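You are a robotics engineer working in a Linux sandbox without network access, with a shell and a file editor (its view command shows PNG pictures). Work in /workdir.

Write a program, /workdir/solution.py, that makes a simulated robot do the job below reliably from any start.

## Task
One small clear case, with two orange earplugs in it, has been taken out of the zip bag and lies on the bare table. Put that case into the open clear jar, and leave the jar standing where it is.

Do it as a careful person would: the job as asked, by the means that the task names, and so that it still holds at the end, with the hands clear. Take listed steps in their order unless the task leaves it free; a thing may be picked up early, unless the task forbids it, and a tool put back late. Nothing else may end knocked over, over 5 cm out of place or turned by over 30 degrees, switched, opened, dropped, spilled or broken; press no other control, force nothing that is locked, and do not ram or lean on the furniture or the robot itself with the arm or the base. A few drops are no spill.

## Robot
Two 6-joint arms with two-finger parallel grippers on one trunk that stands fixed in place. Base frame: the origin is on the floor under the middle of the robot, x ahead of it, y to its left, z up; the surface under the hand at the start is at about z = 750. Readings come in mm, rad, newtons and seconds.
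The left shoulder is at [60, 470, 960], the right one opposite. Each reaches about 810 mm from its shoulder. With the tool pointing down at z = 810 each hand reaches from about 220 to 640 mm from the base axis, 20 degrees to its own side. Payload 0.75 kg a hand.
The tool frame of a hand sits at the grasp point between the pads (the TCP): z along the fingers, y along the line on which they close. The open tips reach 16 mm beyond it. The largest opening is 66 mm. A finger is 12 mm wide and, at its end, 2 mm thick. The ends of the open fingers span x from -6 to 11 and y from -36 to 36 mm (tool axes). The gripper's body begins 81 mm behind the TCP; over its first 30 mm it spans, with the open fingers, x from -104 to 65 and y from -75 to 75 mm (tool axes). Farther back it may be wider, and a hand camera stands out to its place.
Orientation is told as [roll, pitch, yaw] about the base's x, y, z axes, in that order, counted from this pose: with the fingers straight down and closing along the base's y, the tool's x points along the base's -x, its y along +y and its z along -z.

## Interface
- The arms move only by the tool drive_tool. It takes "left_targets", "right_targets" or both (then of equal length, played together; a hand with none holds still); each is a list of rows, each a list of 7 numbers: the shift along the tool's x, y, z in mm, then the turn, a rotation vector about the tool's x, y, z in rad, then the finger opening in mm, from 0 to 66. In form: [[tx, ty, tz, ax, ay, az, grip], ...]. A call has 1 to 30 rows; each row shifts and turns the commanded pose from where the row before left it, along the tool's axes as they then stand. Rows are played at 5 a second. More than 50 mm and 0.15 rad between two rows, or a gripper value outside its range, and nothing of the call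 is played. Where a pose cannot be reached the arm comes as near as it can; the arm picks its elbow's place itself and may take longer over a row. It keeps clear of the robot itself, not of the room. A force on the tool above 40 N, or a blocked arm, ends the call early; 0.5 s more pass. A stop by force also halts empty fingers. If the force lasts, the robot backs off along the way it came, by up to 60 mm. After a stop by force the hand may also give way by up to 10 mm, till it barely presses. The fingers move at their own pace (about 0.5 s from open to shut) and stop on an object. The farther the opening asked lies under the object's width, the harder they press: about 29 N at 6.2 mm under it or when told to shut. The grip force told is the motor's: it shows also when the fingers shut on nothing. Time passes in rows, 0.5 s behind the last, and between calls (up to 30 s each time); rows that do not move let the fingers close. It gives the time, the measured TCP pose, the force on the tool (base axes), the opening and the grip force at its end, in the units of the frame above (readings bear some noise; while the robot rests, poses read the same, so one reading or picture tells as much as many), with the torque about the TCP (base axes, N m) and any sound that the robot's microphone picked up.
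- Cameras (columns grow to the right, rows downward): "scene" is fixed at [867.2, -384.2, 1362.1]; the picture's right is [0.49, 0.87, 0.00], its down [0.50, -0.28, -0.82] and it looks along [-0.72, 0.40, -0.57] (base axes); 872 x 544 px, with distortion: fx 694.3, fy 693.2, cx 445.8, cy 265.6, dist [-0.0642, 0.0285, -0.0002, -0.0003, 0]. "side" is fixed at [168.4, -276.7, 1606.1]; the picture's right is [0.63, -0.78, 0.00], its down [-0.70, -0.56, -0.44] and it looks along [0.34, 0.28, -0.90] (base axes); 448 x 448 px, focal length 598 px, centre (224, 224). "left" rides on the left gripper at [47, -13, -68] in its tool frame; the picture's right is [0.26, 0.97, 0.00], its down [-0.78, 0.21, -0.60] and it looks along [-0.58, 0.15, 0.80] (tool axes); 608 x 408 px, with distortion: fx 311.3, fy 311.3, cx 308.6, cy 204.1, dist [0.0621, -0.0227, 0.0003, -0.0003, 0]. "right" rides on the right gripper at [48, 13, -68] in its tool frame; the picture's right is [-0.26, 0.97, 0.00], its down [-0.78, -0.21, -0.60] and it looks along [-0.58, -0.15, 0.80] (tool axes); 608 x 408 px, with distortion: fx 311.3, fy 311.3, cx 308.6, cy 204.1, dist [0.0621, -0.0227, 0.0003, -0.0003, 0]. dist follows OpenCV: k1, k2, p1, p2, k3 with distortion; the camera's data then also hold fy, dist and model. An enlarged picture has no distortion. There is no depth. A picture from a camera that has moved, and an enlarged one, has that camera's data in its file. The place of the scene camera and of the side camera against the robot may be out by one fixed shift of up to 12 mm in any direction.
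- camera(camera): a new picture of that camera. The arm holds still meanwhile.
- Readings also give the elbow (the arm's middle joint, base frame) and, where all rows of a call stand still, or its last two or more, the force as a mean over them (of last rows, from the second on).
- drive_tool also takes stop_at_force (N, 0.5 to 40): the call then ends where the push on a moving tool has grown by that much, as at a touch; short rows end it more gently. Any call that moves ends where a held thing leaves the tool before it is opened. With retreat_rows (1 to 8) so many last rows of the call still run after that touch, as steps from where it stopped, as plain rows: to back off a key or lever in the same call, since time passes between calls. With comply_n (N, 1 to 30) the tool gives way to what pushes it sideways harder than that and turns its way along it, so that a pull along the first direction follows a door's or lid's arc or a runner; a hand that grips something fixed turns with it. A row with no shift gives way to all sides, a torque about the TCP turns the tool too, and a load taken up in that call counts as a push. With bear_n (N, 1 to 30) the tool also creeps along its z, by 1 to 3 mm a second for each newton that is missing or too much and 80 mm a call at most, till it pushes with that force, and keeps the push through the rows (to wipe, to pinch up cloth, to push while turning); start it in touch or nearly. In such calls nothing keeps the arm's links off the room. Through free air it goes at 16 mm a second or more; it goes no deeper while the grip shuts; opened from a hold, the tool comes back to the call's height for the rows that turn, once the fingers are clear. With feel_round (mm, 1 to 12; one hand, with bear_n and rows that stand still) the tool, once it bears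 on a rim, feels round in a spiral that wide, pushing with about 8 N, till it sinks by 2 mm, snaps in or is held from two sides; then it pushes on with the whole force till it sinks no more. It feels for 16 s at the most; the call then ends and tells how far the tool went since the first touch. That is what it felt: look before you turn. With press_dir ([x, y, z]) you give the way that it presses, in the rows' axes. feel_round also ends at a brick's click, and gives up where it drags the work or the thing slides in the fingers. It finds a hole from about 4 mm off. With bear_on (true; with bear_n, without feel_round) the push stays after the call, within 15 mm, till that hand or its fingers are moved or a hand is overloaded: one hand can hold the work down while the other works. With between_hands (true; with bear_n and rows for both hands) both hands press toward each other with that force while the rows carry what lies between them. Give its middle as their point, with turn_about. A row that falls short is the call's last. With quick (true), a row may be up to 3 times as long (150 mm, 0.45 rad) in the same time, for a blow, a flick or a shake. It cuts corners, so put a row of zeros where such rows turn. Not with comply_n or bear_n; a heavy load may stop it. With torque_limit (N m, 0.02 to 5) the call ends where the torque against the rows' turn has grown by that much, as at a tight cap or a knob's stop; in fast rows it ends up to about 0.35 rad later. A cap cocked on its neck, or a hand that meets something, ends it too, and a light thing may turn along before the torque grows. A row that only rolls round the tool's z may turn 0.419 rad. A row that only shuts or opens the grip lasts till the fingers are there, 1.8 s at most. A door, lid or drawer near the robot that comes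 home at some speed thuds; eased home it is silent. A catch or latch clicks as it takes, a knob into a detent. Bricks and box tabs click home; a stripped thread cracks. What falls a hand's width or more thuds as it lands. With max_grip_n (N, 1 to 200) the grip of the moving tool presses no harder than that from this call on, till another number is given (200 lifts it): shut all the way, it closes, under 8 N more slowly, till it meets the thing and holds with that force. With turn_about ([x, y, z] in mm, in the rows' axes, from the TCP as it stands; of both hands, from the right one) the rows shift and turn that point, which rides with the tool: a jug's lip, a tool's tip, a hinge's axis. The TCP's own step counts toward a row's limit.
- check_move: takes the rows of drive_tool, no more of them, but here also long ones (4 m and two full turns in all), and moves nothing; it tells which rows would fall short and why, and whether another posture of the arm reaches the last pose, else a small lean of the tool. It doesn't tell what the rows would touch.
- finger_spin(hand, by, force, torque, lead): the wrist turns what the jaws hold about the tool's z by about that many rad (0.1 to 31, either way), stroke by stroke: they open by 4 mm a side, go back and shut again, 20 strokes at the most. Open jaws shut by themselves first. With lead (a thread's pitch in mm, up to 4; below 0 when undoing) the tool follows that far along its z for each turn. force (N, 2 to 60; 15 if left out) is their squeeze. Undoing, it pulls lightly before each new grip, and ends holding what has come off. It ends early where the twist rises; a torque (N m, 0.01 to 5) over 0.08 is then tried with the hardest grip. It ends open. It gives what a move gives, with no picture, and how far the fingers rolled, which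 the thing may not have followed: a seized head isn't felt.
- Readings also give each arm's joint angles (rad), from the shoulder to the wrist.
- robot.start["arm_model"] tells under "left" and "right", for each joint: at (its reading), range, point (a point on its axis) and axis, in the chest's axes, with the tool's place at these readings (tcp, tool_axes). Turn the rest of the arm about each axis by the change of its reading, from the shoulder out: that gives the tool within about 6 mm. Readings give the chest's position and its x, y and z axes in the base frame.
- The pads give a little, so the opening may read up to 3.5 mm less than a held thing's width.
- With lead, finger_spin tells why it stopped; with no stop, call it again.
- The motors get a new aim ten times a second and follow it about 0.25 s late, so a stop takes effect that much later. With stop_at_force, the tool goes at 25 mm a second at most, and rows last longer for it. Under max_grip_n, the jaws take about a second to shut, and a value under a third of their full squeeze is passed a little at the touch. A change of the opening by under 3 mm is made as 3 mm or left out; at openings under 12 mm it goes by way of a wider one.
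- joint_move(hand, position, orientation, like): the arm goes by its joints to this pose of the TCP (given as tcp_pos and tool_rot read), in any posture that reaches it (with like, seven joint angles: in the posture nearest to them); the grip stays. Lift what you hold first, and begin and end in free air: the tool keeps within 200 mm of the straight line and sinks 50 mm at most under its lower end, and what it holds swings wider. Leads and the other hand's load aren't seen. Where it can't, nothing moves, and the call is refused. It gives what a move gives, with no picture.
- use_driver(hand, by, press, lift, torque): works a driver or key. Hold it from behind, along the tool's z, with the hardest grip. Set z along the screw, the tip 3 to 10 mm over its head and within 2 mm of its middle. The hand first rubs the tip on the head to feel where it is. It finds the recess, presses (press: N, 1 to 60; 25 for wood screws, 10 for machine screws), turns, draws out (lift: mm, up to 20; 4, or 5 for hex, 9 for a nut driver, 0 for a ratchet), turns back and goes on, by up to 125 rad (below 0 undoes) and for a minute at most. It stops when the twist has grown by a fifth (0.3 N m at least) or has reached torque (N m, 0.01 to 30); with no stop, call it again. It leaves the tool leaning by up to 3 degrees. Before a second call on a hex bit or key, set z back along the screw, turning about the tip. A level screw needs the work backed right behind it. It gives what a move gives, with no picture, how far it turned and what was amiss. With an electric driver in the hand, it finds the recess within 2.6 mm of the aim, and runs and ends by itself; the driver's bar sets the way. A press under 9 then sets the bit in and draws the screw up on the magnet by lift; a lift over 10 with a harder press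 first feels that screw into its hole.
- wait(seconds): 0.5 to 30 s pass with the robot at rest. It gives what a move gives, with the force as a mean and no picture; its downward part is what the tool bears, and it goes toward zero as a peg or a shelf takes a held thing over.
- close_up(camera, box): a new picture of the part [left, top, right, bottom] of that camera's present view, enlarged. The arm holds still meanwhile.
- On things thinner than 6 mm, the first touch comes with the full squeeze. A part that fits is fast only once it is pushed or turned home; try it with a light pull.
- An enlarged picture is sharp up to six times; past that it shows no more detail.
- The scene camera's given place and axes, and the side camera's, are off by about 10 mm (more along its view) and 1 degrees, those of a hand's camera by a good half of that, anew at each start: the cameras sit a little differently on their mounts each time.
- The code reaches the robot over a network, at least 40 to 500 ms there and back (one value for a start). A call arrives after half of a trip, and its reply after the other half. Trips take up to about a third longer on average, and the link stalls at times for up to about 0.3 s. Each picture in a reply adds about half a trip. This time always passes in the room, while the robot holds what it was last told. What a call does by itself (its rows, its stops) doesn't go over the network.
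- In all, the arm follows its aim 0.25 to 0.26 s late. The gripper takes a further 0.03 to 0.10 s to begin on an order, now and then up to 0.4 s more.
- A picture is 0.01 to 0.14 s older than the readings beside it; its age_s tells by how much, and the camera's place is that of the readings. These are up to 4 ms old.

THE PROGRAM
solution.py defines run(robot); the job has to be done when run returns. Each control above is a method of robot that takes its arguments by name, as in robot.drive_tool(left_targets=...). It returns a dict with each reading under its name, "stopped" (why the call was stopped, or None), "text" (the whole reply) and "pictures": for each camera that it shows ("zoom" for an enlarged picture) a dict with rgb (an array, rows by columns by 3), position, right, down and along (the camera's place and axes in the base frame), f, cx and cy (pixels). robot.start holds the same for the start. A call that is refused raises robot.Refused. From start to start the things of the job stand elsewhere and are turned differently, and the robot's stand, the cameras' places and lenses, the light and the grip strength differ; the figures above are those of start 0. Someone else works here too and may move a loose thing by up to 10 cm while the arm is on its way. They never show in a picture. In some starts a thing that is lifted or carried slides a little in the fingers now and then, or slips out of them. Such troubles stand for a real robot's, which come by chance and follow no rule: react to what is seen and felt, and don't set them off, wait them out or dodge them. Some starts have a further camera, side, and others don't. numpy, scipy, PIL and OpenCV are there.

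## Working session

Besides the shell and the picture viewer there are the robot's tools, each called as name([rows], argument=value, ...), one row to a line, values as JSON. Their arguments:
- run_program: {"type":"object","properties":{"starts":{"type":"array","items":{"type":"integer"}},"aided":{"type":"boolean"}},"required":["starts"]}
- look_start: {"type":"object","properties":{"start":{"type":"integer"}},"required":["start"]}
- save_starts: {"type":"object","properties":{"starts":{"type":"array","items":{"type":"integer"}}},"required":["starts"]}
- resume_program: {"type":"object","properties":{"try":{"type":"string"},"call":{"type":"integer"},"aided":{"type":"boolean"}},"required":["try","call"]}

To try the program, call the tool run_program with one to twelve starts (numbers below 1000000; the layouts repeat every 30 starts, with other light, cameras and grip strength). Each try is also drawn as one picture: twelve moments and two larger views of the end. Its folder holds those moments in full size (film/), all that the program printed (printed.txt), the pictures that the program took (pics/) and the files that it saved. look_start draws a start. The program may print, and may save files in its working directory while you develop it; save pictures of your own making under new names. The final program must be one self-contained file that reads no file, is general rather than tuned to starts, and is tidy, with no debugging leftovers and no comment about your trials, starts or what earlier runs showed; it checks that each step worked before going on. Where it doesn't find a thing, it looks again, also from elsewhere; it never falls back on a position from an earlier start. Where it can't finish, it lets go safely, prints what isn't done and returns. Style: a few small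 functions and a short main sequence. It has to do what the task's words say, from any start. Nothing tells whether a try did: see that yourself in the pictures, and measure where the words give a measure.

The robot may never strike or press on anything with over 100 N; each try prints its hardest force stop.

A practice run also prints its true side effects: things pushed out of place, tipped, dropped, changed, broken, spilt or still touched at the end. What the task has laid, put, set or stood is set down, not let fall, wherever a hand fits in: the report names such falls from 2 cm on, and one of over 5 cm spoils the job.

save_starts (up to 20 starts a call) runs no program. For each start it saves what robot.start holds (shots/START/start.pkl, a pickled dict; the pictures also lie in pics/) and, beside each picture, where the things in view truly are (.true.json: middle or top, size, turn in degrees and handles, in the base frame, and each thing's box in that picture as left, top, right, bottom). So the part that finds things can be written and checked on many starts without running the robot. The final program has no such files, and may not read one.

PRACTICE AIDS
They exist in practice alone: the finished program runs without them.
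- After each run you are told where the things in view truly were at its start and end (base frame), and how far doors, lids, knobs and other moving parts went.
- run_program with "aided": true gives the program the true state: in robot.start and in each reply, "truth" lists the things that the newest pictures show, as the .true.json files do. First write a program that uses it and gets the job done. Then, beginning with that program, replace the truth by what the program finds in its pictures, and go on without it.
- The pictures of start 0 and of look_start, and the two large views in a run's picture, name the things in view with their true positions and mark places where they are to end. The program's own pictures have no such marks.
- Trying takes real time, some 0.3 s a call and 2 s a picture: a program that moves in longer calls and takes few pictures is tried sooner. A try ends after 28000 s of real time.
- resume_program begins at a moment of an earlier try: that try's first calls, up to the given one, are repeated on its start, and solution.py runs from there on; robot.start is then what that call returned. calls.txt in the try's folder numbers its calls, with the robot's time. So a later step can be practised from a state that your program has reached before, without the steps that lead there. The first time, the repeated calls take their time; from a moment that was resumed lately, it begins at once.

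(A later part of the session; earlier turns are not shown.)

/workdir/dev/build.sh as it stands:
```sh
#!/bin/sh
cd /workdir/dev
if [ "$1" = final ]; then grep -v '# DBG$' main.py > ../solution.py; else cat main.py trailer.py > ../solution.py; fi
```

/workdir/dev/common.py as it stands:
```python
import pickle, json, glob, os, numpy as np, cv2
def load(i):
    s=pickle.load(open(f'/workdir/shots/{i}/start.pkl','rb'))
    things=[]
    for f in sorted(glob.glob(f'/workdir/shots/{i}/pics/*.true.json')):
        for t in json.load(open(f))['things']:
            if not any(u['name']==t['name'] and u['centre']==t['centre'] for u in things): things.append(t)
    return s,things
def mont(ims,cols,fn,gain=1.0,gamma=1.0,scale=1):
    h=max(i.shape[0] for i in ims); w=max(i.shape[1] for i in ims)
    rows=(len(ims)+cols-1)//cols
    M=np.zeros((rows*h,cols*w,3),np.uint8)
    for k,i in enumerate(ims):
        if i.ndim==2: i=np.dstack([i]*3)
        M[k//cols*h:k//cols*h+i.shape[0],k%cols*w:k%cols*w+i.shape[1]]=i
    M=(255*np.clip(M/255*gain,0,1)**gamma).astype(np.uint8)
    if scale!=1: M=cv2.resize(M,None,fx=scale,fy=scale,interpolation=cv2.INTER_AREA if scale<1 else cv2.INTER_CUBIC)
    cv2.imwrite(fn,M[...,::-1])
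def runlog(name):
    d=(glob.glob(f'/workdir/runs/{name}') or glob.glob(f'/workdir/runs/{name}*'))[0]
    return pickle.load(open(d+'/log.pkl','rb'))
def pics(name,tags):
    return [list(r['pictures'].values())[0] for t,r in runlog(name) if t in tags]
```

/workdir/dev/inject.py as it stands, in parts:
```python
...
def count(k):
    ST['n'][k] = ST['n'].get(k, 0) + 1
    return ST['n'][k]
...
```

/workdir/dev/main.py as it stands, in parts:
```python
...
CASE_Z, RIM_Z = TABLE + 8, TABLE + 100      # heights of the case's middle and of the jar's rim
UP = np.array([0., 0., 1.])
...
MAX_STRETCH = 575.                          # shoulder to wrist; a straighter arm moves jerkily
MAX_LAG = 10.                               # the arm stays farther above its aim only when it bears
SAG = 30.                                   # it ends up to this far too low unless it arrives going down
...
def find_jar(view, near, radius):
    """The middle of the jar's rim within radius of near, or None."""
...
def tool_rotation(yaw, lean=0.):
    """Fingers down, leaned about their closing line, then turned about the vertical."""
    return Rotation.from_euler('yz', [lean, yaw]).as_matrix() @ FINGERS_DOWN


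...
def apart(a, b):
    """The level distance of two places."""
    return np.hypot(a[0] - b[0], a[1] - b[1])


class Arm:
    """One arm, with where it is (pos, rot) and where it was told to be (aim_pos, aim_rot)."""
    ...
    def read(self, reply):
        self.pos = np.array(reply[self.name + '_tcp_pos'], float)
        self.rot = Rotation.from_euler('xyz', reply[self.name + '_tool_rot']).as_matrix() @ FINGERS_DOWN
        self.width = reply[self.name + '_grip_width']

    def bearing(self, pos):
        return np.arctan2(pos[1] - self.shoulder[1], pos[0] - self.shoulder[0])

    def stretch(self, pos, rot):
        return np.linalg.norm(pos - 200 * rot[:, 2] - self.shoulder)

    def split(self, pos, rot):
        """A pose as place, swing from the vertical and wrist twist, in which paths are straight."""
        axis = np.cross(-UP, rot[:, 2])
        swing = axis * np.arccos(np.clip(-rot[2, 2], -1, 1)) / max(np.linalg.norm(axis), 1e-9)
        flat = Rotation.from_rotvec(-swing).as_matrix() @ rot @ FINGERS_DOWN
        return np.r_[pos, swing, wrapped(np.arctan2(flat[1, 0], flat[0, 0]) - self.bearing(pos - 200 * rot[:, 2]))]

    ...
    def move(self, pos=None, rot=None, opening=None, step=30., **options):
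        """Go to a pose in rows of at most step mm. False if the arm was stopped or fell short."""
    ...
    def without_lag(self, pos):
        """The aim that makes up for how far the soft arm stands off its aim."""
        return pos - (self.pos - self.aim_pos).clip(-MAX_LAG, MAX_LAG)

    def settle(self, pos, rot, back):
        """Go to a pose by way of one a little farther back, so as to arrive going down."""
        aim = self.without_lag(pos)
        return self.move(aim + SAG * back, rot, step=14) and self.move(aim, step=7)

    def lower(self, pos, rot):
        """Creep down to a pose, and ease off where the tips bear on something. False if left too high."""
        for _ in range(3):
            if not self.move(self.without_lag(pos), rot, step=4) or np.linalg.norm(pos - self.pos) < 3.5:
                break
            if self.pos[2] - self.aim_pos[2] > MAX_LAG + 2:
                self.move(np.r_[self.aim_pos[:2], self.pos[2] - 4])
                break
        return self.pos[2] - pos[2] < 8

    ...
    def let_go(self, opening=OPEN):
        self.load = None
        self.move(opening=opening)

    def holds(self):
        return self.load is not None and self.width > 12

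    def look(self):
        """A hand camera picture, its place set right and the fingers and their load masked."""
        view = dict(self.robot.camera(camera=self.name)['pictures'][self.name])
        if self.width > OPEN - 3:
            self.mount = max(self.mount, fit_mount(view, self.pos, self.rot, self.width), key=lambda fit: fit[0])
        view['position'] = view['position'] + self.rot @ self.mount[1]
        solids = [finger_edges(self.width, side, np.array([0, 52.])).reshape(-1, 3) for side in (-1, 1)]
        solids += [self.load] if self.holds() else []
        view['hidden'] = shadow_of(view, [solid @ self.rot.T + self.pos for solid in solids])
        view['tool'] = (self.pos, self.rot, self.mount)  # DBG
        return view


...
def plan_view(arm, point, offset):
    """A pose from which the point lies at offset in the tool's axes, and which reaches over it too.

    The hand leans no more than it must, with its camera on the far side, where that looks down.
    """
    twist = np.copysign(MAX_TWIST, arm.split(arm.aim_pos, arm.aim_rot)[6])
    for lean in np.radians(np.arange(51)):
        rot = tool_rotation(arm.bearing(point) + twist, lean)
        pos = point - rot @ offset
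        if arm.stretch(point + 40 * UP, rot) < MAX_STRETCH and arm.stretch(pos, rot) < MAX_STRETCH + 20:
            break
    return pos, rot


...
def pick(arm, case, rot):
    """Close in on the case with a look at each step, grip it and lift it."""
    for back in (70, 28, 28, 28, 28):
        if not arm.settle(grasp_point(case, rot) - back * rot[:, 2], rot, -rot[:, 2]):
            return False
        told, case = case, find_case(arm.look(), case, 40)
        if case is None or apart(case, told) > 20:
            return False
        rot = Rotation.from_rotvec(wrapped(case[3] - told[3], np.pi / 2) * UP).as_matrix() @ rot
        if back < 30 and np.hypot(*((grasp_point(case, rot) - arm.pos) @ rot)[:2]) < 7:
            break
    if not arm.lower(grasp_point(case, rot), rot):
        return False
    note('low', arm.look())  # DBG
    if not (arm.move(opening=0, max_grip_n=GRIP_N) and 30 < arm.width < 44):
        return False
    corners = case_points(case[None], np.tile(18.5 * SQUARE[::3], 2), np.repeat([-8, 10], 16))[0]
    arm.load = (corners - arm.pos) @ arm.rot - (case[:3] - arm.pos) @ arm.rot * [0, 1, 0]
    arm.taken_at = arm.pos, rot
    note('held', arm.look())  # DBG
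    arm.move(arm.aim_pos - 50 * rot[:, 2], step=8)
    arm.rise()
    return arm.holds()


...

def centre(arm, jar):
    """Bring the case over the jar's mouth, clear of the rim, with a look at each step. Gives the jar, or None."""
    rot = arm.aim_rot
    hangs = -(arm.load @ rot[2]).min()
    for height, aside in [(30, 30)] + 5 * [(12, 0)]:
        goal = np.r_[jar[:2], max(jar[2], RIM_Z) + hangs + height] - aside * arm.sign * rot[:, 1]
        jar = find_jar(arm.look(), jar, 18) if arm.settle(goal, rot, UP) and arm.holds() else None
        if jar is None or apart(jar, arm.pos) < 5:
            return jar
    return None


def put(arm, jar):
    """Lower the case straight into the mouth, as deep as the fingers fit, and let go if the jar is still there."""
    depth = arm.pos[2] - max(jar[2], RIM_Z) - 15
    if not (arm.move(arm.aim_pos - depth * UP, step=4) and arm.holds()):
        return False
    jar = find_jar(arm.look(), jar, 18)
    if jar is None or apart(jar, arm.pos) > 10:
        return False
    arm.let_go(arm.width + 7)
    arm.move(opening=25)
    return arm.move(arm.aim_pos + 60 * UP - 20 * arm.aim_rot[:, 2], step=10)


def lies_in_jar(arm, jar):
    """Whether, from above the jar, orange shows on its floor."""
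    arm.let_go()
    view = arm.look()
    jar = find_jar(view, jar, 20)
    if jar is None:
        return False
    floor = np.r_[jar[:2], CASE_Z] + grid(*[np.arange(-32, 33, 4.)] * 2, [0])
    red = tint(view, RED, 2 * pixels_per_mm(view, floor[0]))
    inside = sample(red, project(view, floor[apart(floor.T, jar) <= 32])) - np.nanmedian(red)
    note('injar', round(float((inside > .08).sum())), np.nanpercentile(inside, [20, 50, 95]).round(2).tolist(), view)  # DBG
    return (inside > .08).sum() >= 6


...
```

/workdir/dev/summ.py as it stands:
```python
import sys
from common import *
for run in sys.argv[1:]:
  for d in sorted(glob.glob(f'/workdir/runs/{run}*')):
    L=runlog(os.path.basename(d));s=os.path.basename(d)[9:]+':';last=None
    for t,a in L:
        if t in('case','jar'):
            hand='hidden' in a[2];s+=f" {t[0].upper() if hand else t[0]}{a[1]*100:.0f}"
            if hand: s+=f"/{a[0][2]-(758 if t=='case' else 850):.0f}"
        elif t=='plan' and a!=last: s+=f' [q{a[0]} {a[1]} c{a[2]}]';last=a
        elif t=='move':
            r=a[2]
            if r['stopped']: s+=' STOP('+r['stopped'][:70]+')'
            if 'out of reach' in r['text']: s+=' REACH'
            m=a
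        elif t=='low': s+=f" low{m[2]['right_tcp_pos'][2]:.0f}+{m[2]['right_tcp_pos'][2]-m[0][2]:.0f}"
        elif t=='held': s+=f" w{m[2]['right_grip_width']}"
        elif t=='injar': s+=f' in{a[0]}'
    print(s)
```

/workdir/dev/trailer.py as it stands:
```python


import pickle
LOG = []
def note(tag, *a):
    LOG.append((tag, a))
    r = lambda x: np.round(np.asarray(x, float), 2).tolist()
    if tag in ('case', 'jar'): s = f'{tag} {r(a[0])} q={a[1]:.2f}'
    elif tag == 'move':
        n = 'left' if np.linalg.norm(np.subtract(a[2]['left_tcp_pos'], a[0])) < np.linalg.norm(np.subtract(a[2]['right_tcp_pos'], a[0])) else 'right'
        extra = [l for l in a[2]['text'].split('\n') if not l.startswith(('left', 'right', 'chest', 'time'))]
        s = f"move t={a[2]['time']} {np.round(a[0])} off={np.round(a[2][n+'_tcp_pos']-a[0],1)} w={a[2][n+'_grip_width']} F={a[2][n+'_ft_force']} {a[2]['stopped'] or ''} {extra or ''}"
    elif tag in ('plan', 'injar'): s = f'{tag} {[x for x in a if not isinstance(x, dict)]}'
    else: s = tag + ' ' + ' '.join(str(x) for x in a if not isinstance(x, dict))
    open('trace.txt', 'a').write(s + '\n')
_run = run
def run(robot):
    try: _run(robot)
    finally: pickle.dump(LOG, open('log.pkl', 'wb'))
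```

```bash
cd /workdir/dev && cat > st.py <<'E'
from common import *
import main as M
class Rb: pass
s,_=load(29);rb=Rb();rb.start=s
arm=M.Arm(rb,'right');print(arm.shoulder)
js=set()
for i in range(30):
    _,T=load(i)
    j=[t for t in T if t['name']=='knobbed jar'][0]['centre'];js.add((round(M.apart(j,arm.shoulder)),i,round(j[0]),round(j[1])))
print(sorted(js))
for jar in ([605,-48,850.],[555,-48,850.],[505,-48,850.]):
  jar=np.array(jar)
  for tw in (2.75,-2.75):
    for lean in range(0,51,10):
        rot=M.tool_rotation(arm.bearing(jar)+tw,np.radians(lean))
        P=[jar-rot@[8,-85,100],jar+85*M.UP+30*rot[:,1],jar+67*M.UP,jar+15*M.UP]
        print(jar[:2],tw,lean,[round(arm.stretch(p,rot)) for p in P],[round(arm.split(p,rot)[6],2) for p in P])
E
python st.py
```

```text
[  60.1 -469.9  960. ]
[(549, 16, 505, -148), (549, 27, 505, -148), (580, 3, 505, -98), (580, 5, 505, -98), (580, 8, 505, -98), (580, 10, 505, -98), (580, 13, 505, -98), (580, 17, 505, -98), (580, 22, 505, -98), (580, 25, 505, -98), (613, 0, 505, -48), (613, 1, 505, -48), (613, 2, 505, -48), (613, 6, 505, -48), (613, 7, 505, -48), (613, 9, 505, -48), (613, 11, 505, -48), (613, 12, 505, -48), (613, 14, 505, -48), (613, 18, 505, -48), (613, 20, 505, -48), (613, 21, 505, -48), (613, 23, 505, -48), (613, 24, 505, -48), (613, 26, 505, -48), (619, 28, 555, -98), (650, 4, 555, -48), (650, 15, 555, -48), (689, 19, 605, -48), (689, 29, 605, -48)]
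[605. -48.] 2.75 0 [681, 700, 707, 697] [np.float64(2.87), np.float64(2.79), np.float64(2.75), np.float64(2.75)]
[605. -48.] 2.75 10 [631, 668, 675, 665] [np.float64(2.84), np.float64(2.77), np.float64(2.73), np.float64(2.73)]
[605. -48.] 2.75 20 [581, 636, 643, 633] [np.float64(2.82), np.float64(2.75), np.float64(2.71), np.float64(2.71)]
[605. -48.] 2.75 30 [532, 604, 612, 603] [np.float64(2.79), np.float64(2.73), np.float64(2.69), np.float64(2.69)]
[605. -48.] 2.75 40 [487, 574, 583, 575] [np.float64(2.76), np.float64(2.71), np.float64(2.66), np.float64(2.66)]
[605. -48.] 2.75 50 [446, 547, 557, 552] [np.float64(2.72), np.float64(2.69), np.float64(2.64), np.float64(2.64)]
[605. -48.] -2.75 0 [744, 723, 707, 697] [np.float64(-2.64), np.float64(-2.71), np.float64(-2.75), np.float64(-2.75)]
[605. -48.] -2.75 10 [699, 691, 675, 665] [np.float64(-2.6), np.float64(-2.69), np.float64(-2.73), np.float64(-2.73)]
[605. -48.] -2.75 20 [654, 660, 643, 633] [np.float64(-2.56), np.float64(-2.67), np.float64(-2.71), np.float64(-2.71)]
[605. -48.] -2.75 30 [611, 629, 612, 603] [np.float64(-2.51), np.float64(-2.64), np.float64(-2.69), np.float64(-2.69)]
[605. -48.] -2.75 40 [571, 601, 583, 575] [np.float64(-2.47), np.float64(-2.62), np.float64(-2.66), np.float64(-2.66)]
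[605. -48.] -2.75 50 [537, 575, 557, 552] [np.float64(-2.43), np.float64(-2.6), np.float64(-2.64), np.float64(-2.64)]
[555. -48.] 2.75 0 [644, 663, 669, 659] [np.float64(2.87), np.float64(2.79), np.float64(2.75), np.float64(2.75)]
[555. -48.] 2.75 10 [594, 631, 637, 627] [np.float64(2.85), np.float64(2.77), np.float64(2.73), np.float64(2.73)]
[555. -48.] 2.75 20 [544, 598, 605, 595] [np.float64(2.82), np.float64(2.75), np.float64(2.71), np.float64(2.71)]
[555. -48.] 2.75 30 [495, 566, 574, 565] [np.float64(2.79), np.float64(2.73), np.float64(2.68), np.float64(2.68)]
[555. -48.] 2.75 40 [449, 536, 545, 537] [np.float64(2.76), np.float64(2.71), np.float64(2.66), np.float64(2.66)]
[555. -48.] 2.75 50 [408, 509, 519, 513] [np.float64(2.72), np.float64(2.69), np.float64(2.64), np.float64(2.64)]
[555. -48.] -2.75 0 [706, 685, 669, 659] [np.float64(-2.63), np.float64(-2.71), np.float64(-2.75), np.float64(-2.75)]
[555. -48.] -2.75 10 [662, 654, 637, 627] [np.float64(-2.59), np.float64(-2.69), np.float64(-2.73), np.float64(-2.73)]
[555. -48.] -2.75 20 [617, 623, 605, 595] [np.float64(-2.55), np.float64(-2.66), np.float64(-2.71), np.float64(-2.71)]
[555. -48.] -2.75 30 [574, 592, 574, 565] [np.float64(-2.5), np.float64(-2.63), np.float64(-2.68), np.float64(-2.68)]
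[555. -48.] -2.75 40 [535, 563, 545, 537] [np.float64(-2.45), np.float64(-2.61), np.float64(-2.66), np.float64(-2.66)]
[555. -48.] -2.75 50 [501, 537, 519, 513] [np.float64(-2.4), np.float64(-2.59), np.float64(-2.64), np.float64(-2.64)]
[505. -48.] 2.75 0 [609, 627, 633, 622] [np.float64(2.88), np.float64(2.8), np.float64(2.75), np.float64(2.75)]
[505. -48.] 2.75 10 [559, 595, 601, 590] [np.float64(2.86), np.float64(2.78), np.float64(2.73), np.float64(2.73)]
[505. -48.] 2.75 20 [509, 563, 569, 558] [np.float64(2.83), np.float64(2.75), np.float64(2.7), np.float64(2.7)]
[505. -48.] 2.75 30 [460, 530, 538, 528] [np.float64(2.79), np.float64(2.73), np.float64(2.68), np.float64(2.68)]
[505. -48.] 2.75 40 [413, 500, 509, 500] [np.float64(2.76), np.float64(2.71), np.float64(2.65), np.float64(2.65)]
[505. -48.] 2.75 50 [372, 473, 483, 476] [np.float64(2.72), np.float64(2.68), np.float64(2.63), np.float64(2.63)]
[505. -48.] -2.75 0 [671, 649, 633, 622] [np.float64(-2.62), np.float64(-2.71), np.float64(-2.75), np.float64(-2.75)]
[505. -48.] -2.75 10 [626, 618, 601, 590] [np.float64(-2.58), np.float64(-2.68), np.float64(-2.73), np.float64(-2.73)]
[505. -48.] -2.75 20 [582, 587, 569, 558] [np.float64(-2.53), np.float64(-2.65), np.float64(-2.7), np.float64(-2.7)]
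[505. -48.] -2.75 30 [539, 556, 538, 528] [np.float64(-2.48), np.float64(-2.63), np.float64(-2.68), np.float64(-2.68)]
[505. -48.] -2.75 40 [500, 527, 509, 500] [np.float64(-2.43), np.float64(-2.6), np.float64(-2.65), np.float64(-2.65)]
[505. -48.] -2.75 50 [467, 501, 483, 476] [np.float64(-2.38), np.float64(-2.57), np.float64(-2.63), np.float64(-2.63)]
```

```bash
cd /workdir/dev && python - <<'E'
s=open('main.py').read()
def rep(a,b):
    global s
    assert s.count(a)==1,a
    s=s.replace(a,b)
rep('''    def settle(self, pos, rot, back):
        """Go to a pose by way of one a little farther back, so as to arrive going down."""
        aim = self.without_lag(pos)
        return self.move(aim + SAG * back, rot, step=14) and self.move(aim, step=7)
''','''    def settle(self, pos, rot):
        """Go to a pose by way of one a little back along the fingers, so as to arrive going down."""
        aim = self.without_lag(pos)
        return self.move(aim - SAG * rot[:, 2], rot, step=14) and self.move(aim, step=7)

    def sink(self, height):
        """Straight down to this height, in steps told short, as the arm may go nearly twice as far."""
        for _ in range(8):
            left = self.pos[2] - height
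            if left < 3:
                return True
            if not self.move(self.aim_pos - max(.6 * left, 4) * UP, step=5) or self.bears():
                break
        return False

    def bears(self):
        return self.pos[2] - self.aim_pos[2] > MAX_LAG + 2
''')
rep("            if self.pos[2] - self.aim_pos[2] > MAX_LAG + 2:\n","            if self.bears():\n")
rep("rot, -rot[:, 2]):","rot):")
rep('''    for height, aside in [(30, 30)] + 5 * [(12, 0)]:
        goal = np.r_[jar[:2], max(jar[2], RIM_Z) + hangs + height] - aside * arm.sign * rot[:, 1]
        jar = find_jar(arm.look(), jar, 18) if arm.settle(goal, rot, UP) and arm.holds() else None
''','''    for clear, aside in [(25, 30)] + 5 * [(12, 0)]:
        over, height = arm.without_lag(jar - aside * rot @ [.4, arm.sign, 0]), max(jar[2], RIM_Z) + hangs + clear
        if not (arm.move(np.r_[over[:2], height + SAG], step=12) and arm.sink(height) and arm.holds()):
            break
        jar = find_jar(arm.look(), jar, 18)
''')
rep('''    depth = arm.pos[2] - max(jar[2], RIM_Z) - 15
    if not (arm.move(arm.aim_pos - depth * UP, step=4) and arm.holds()):
''','''    if not (arm.sink(max(jar[2], RIM_Z) + 14) and arm.holds()):
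''')
rep("arm.stretch(point + 40 * UP, rot) < MAX_STRETCH and arm.stretch(pos, rot) < MAX_STRETCH + 20","arm.stretch(point + 70 * UP, rot) < MAX_STRETCH and arm.stretch(pos, rot) < MAX_STRETCH + 10")
open('main.py','w').write(s)
E
python show.py jar,injar 012_start4 012_start29 && ./build.sh
```

```text
(no output)
```

View /workdir/dev/m.png

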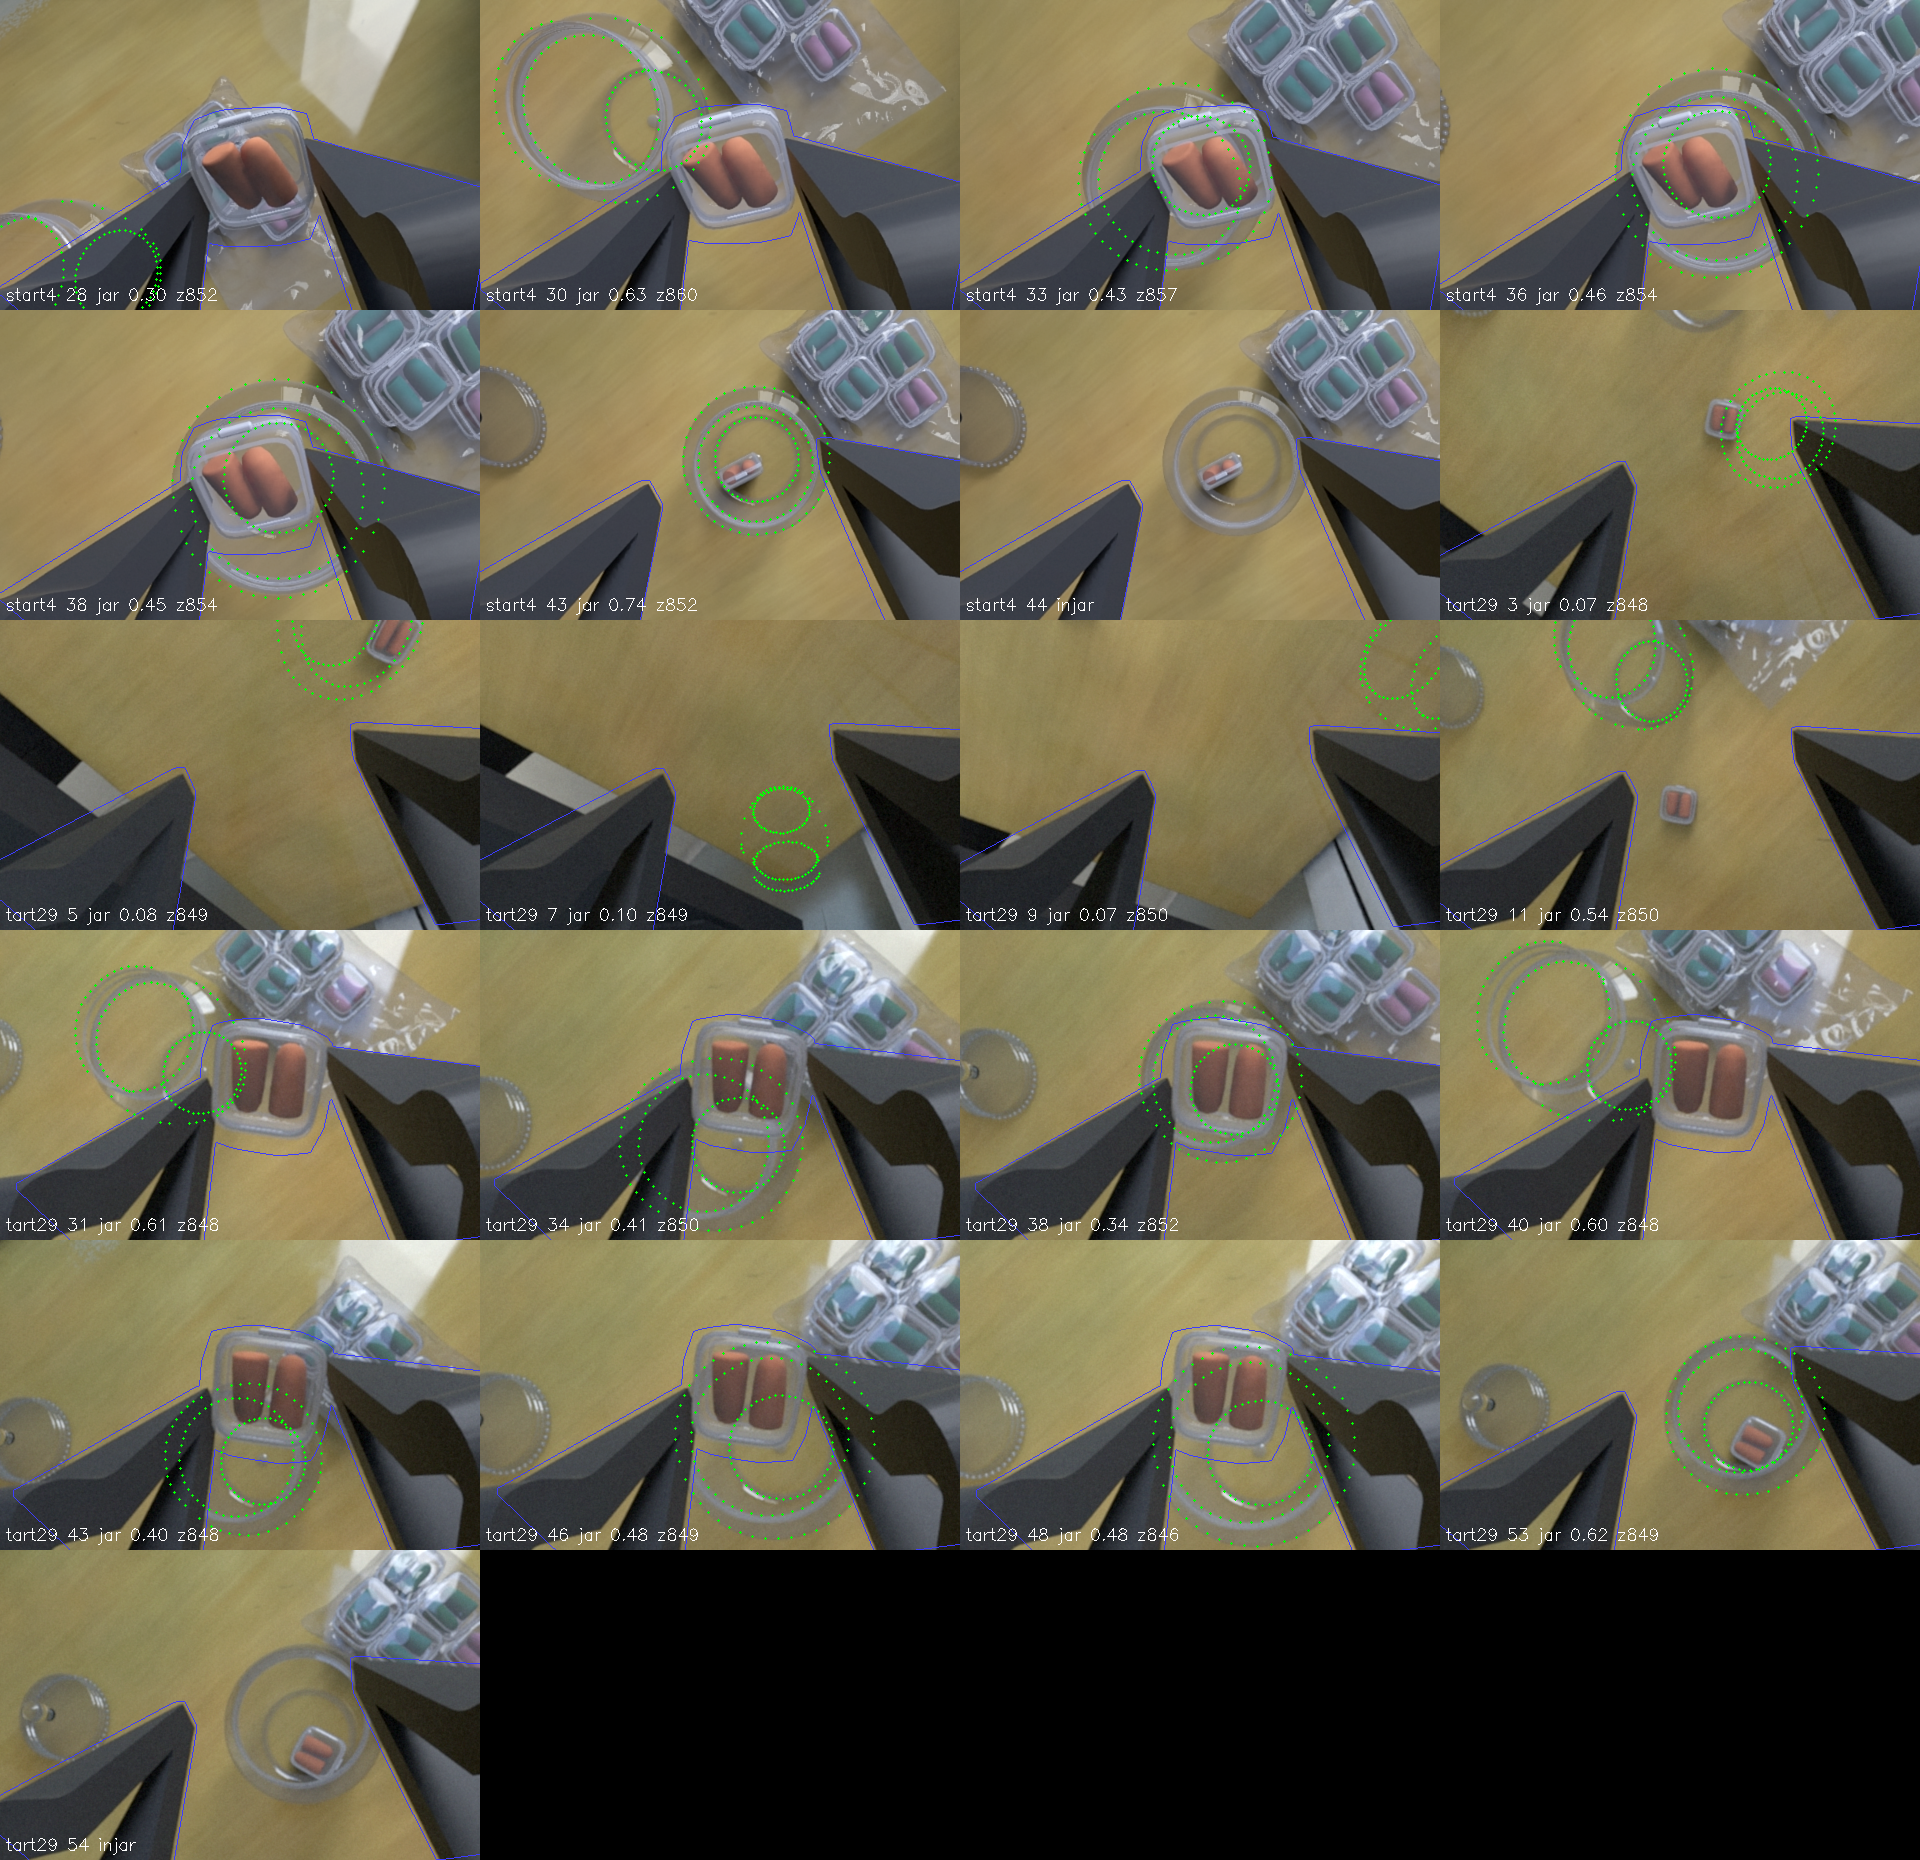

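```bash
cd /workdir/dev && python - <<'E'
s=open('main.py').read()
def rep(a,b):
    global s
    assert s.count(a)==1,a
    s=s.replace(a,b)
a=s.index('def centre(arm, jar):');b=s.index('def lies_in_jar')
s=s[:a]+'''def centre(arm, jar):
    """Bring the case over the jar's mouth, clear of the rim, with a look at each step. Gives the jar, or None."""
    for clear, aside in [(25, 30)] + 5 * [(12, 0)]:
        over = arm.without_lag(jar - arm.held().mean(0) - aside * arm.rot @ [.3, arm.sign, 0])
        height = max(jar[2], RIM_Z) + clear - arm.held()[:, 2].min()
        if not (arm.move(np.r_[over[:2], height + SAG], step=12) and arm.sink(height) and arm.holds()):
            break
        jar = find_jar(arm.look(), jar, 18)
        if jar is None or apart(jar, arm.pos + arm.held().mean(0)) < 5:
            return jar
    return None


def put(arm, jar):
    """Lower the case straight into the mouth, as deep as the fingers fit, and let go if the jar is still there."""
    if not (arm.sink(max(jar[2], RIM_Z) + 14) and arm.holds()):
        return False
    jar = find_jar(arm.look(), jar, 18)
    if jar is None or apart(jar, arm.pos + arm.held().mean(0)) > 10:
        return False
    arm.let_go(arm.width + 7)
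    arm.move(opening=25)
    return arm.move(arm.aim_pos + 60 * UP - 20 * arm.rot[:, 2], step=10)


'''+s[b:]
rep('''    def look(self):
''','''    def held(self):
        """The load's corners from the TCP, in the base's axes."""
        return self.load @ self.rot.T

    def look(self):
''')
rep("(inside > .08).sum() >= 6","(inside > .08).sum() >= 4")
open('main.py','w').write(s)
E
./build.sh; python summ.py 010 011 | grep -o 'in[0-9]*' | tr '\n' ' '
```

```text
in33 in35 in27 in31 in31 in35 in32 in34 in31 in29 in28 in29 in35 in33 in32 in37 in in in31 in27 in35 
```

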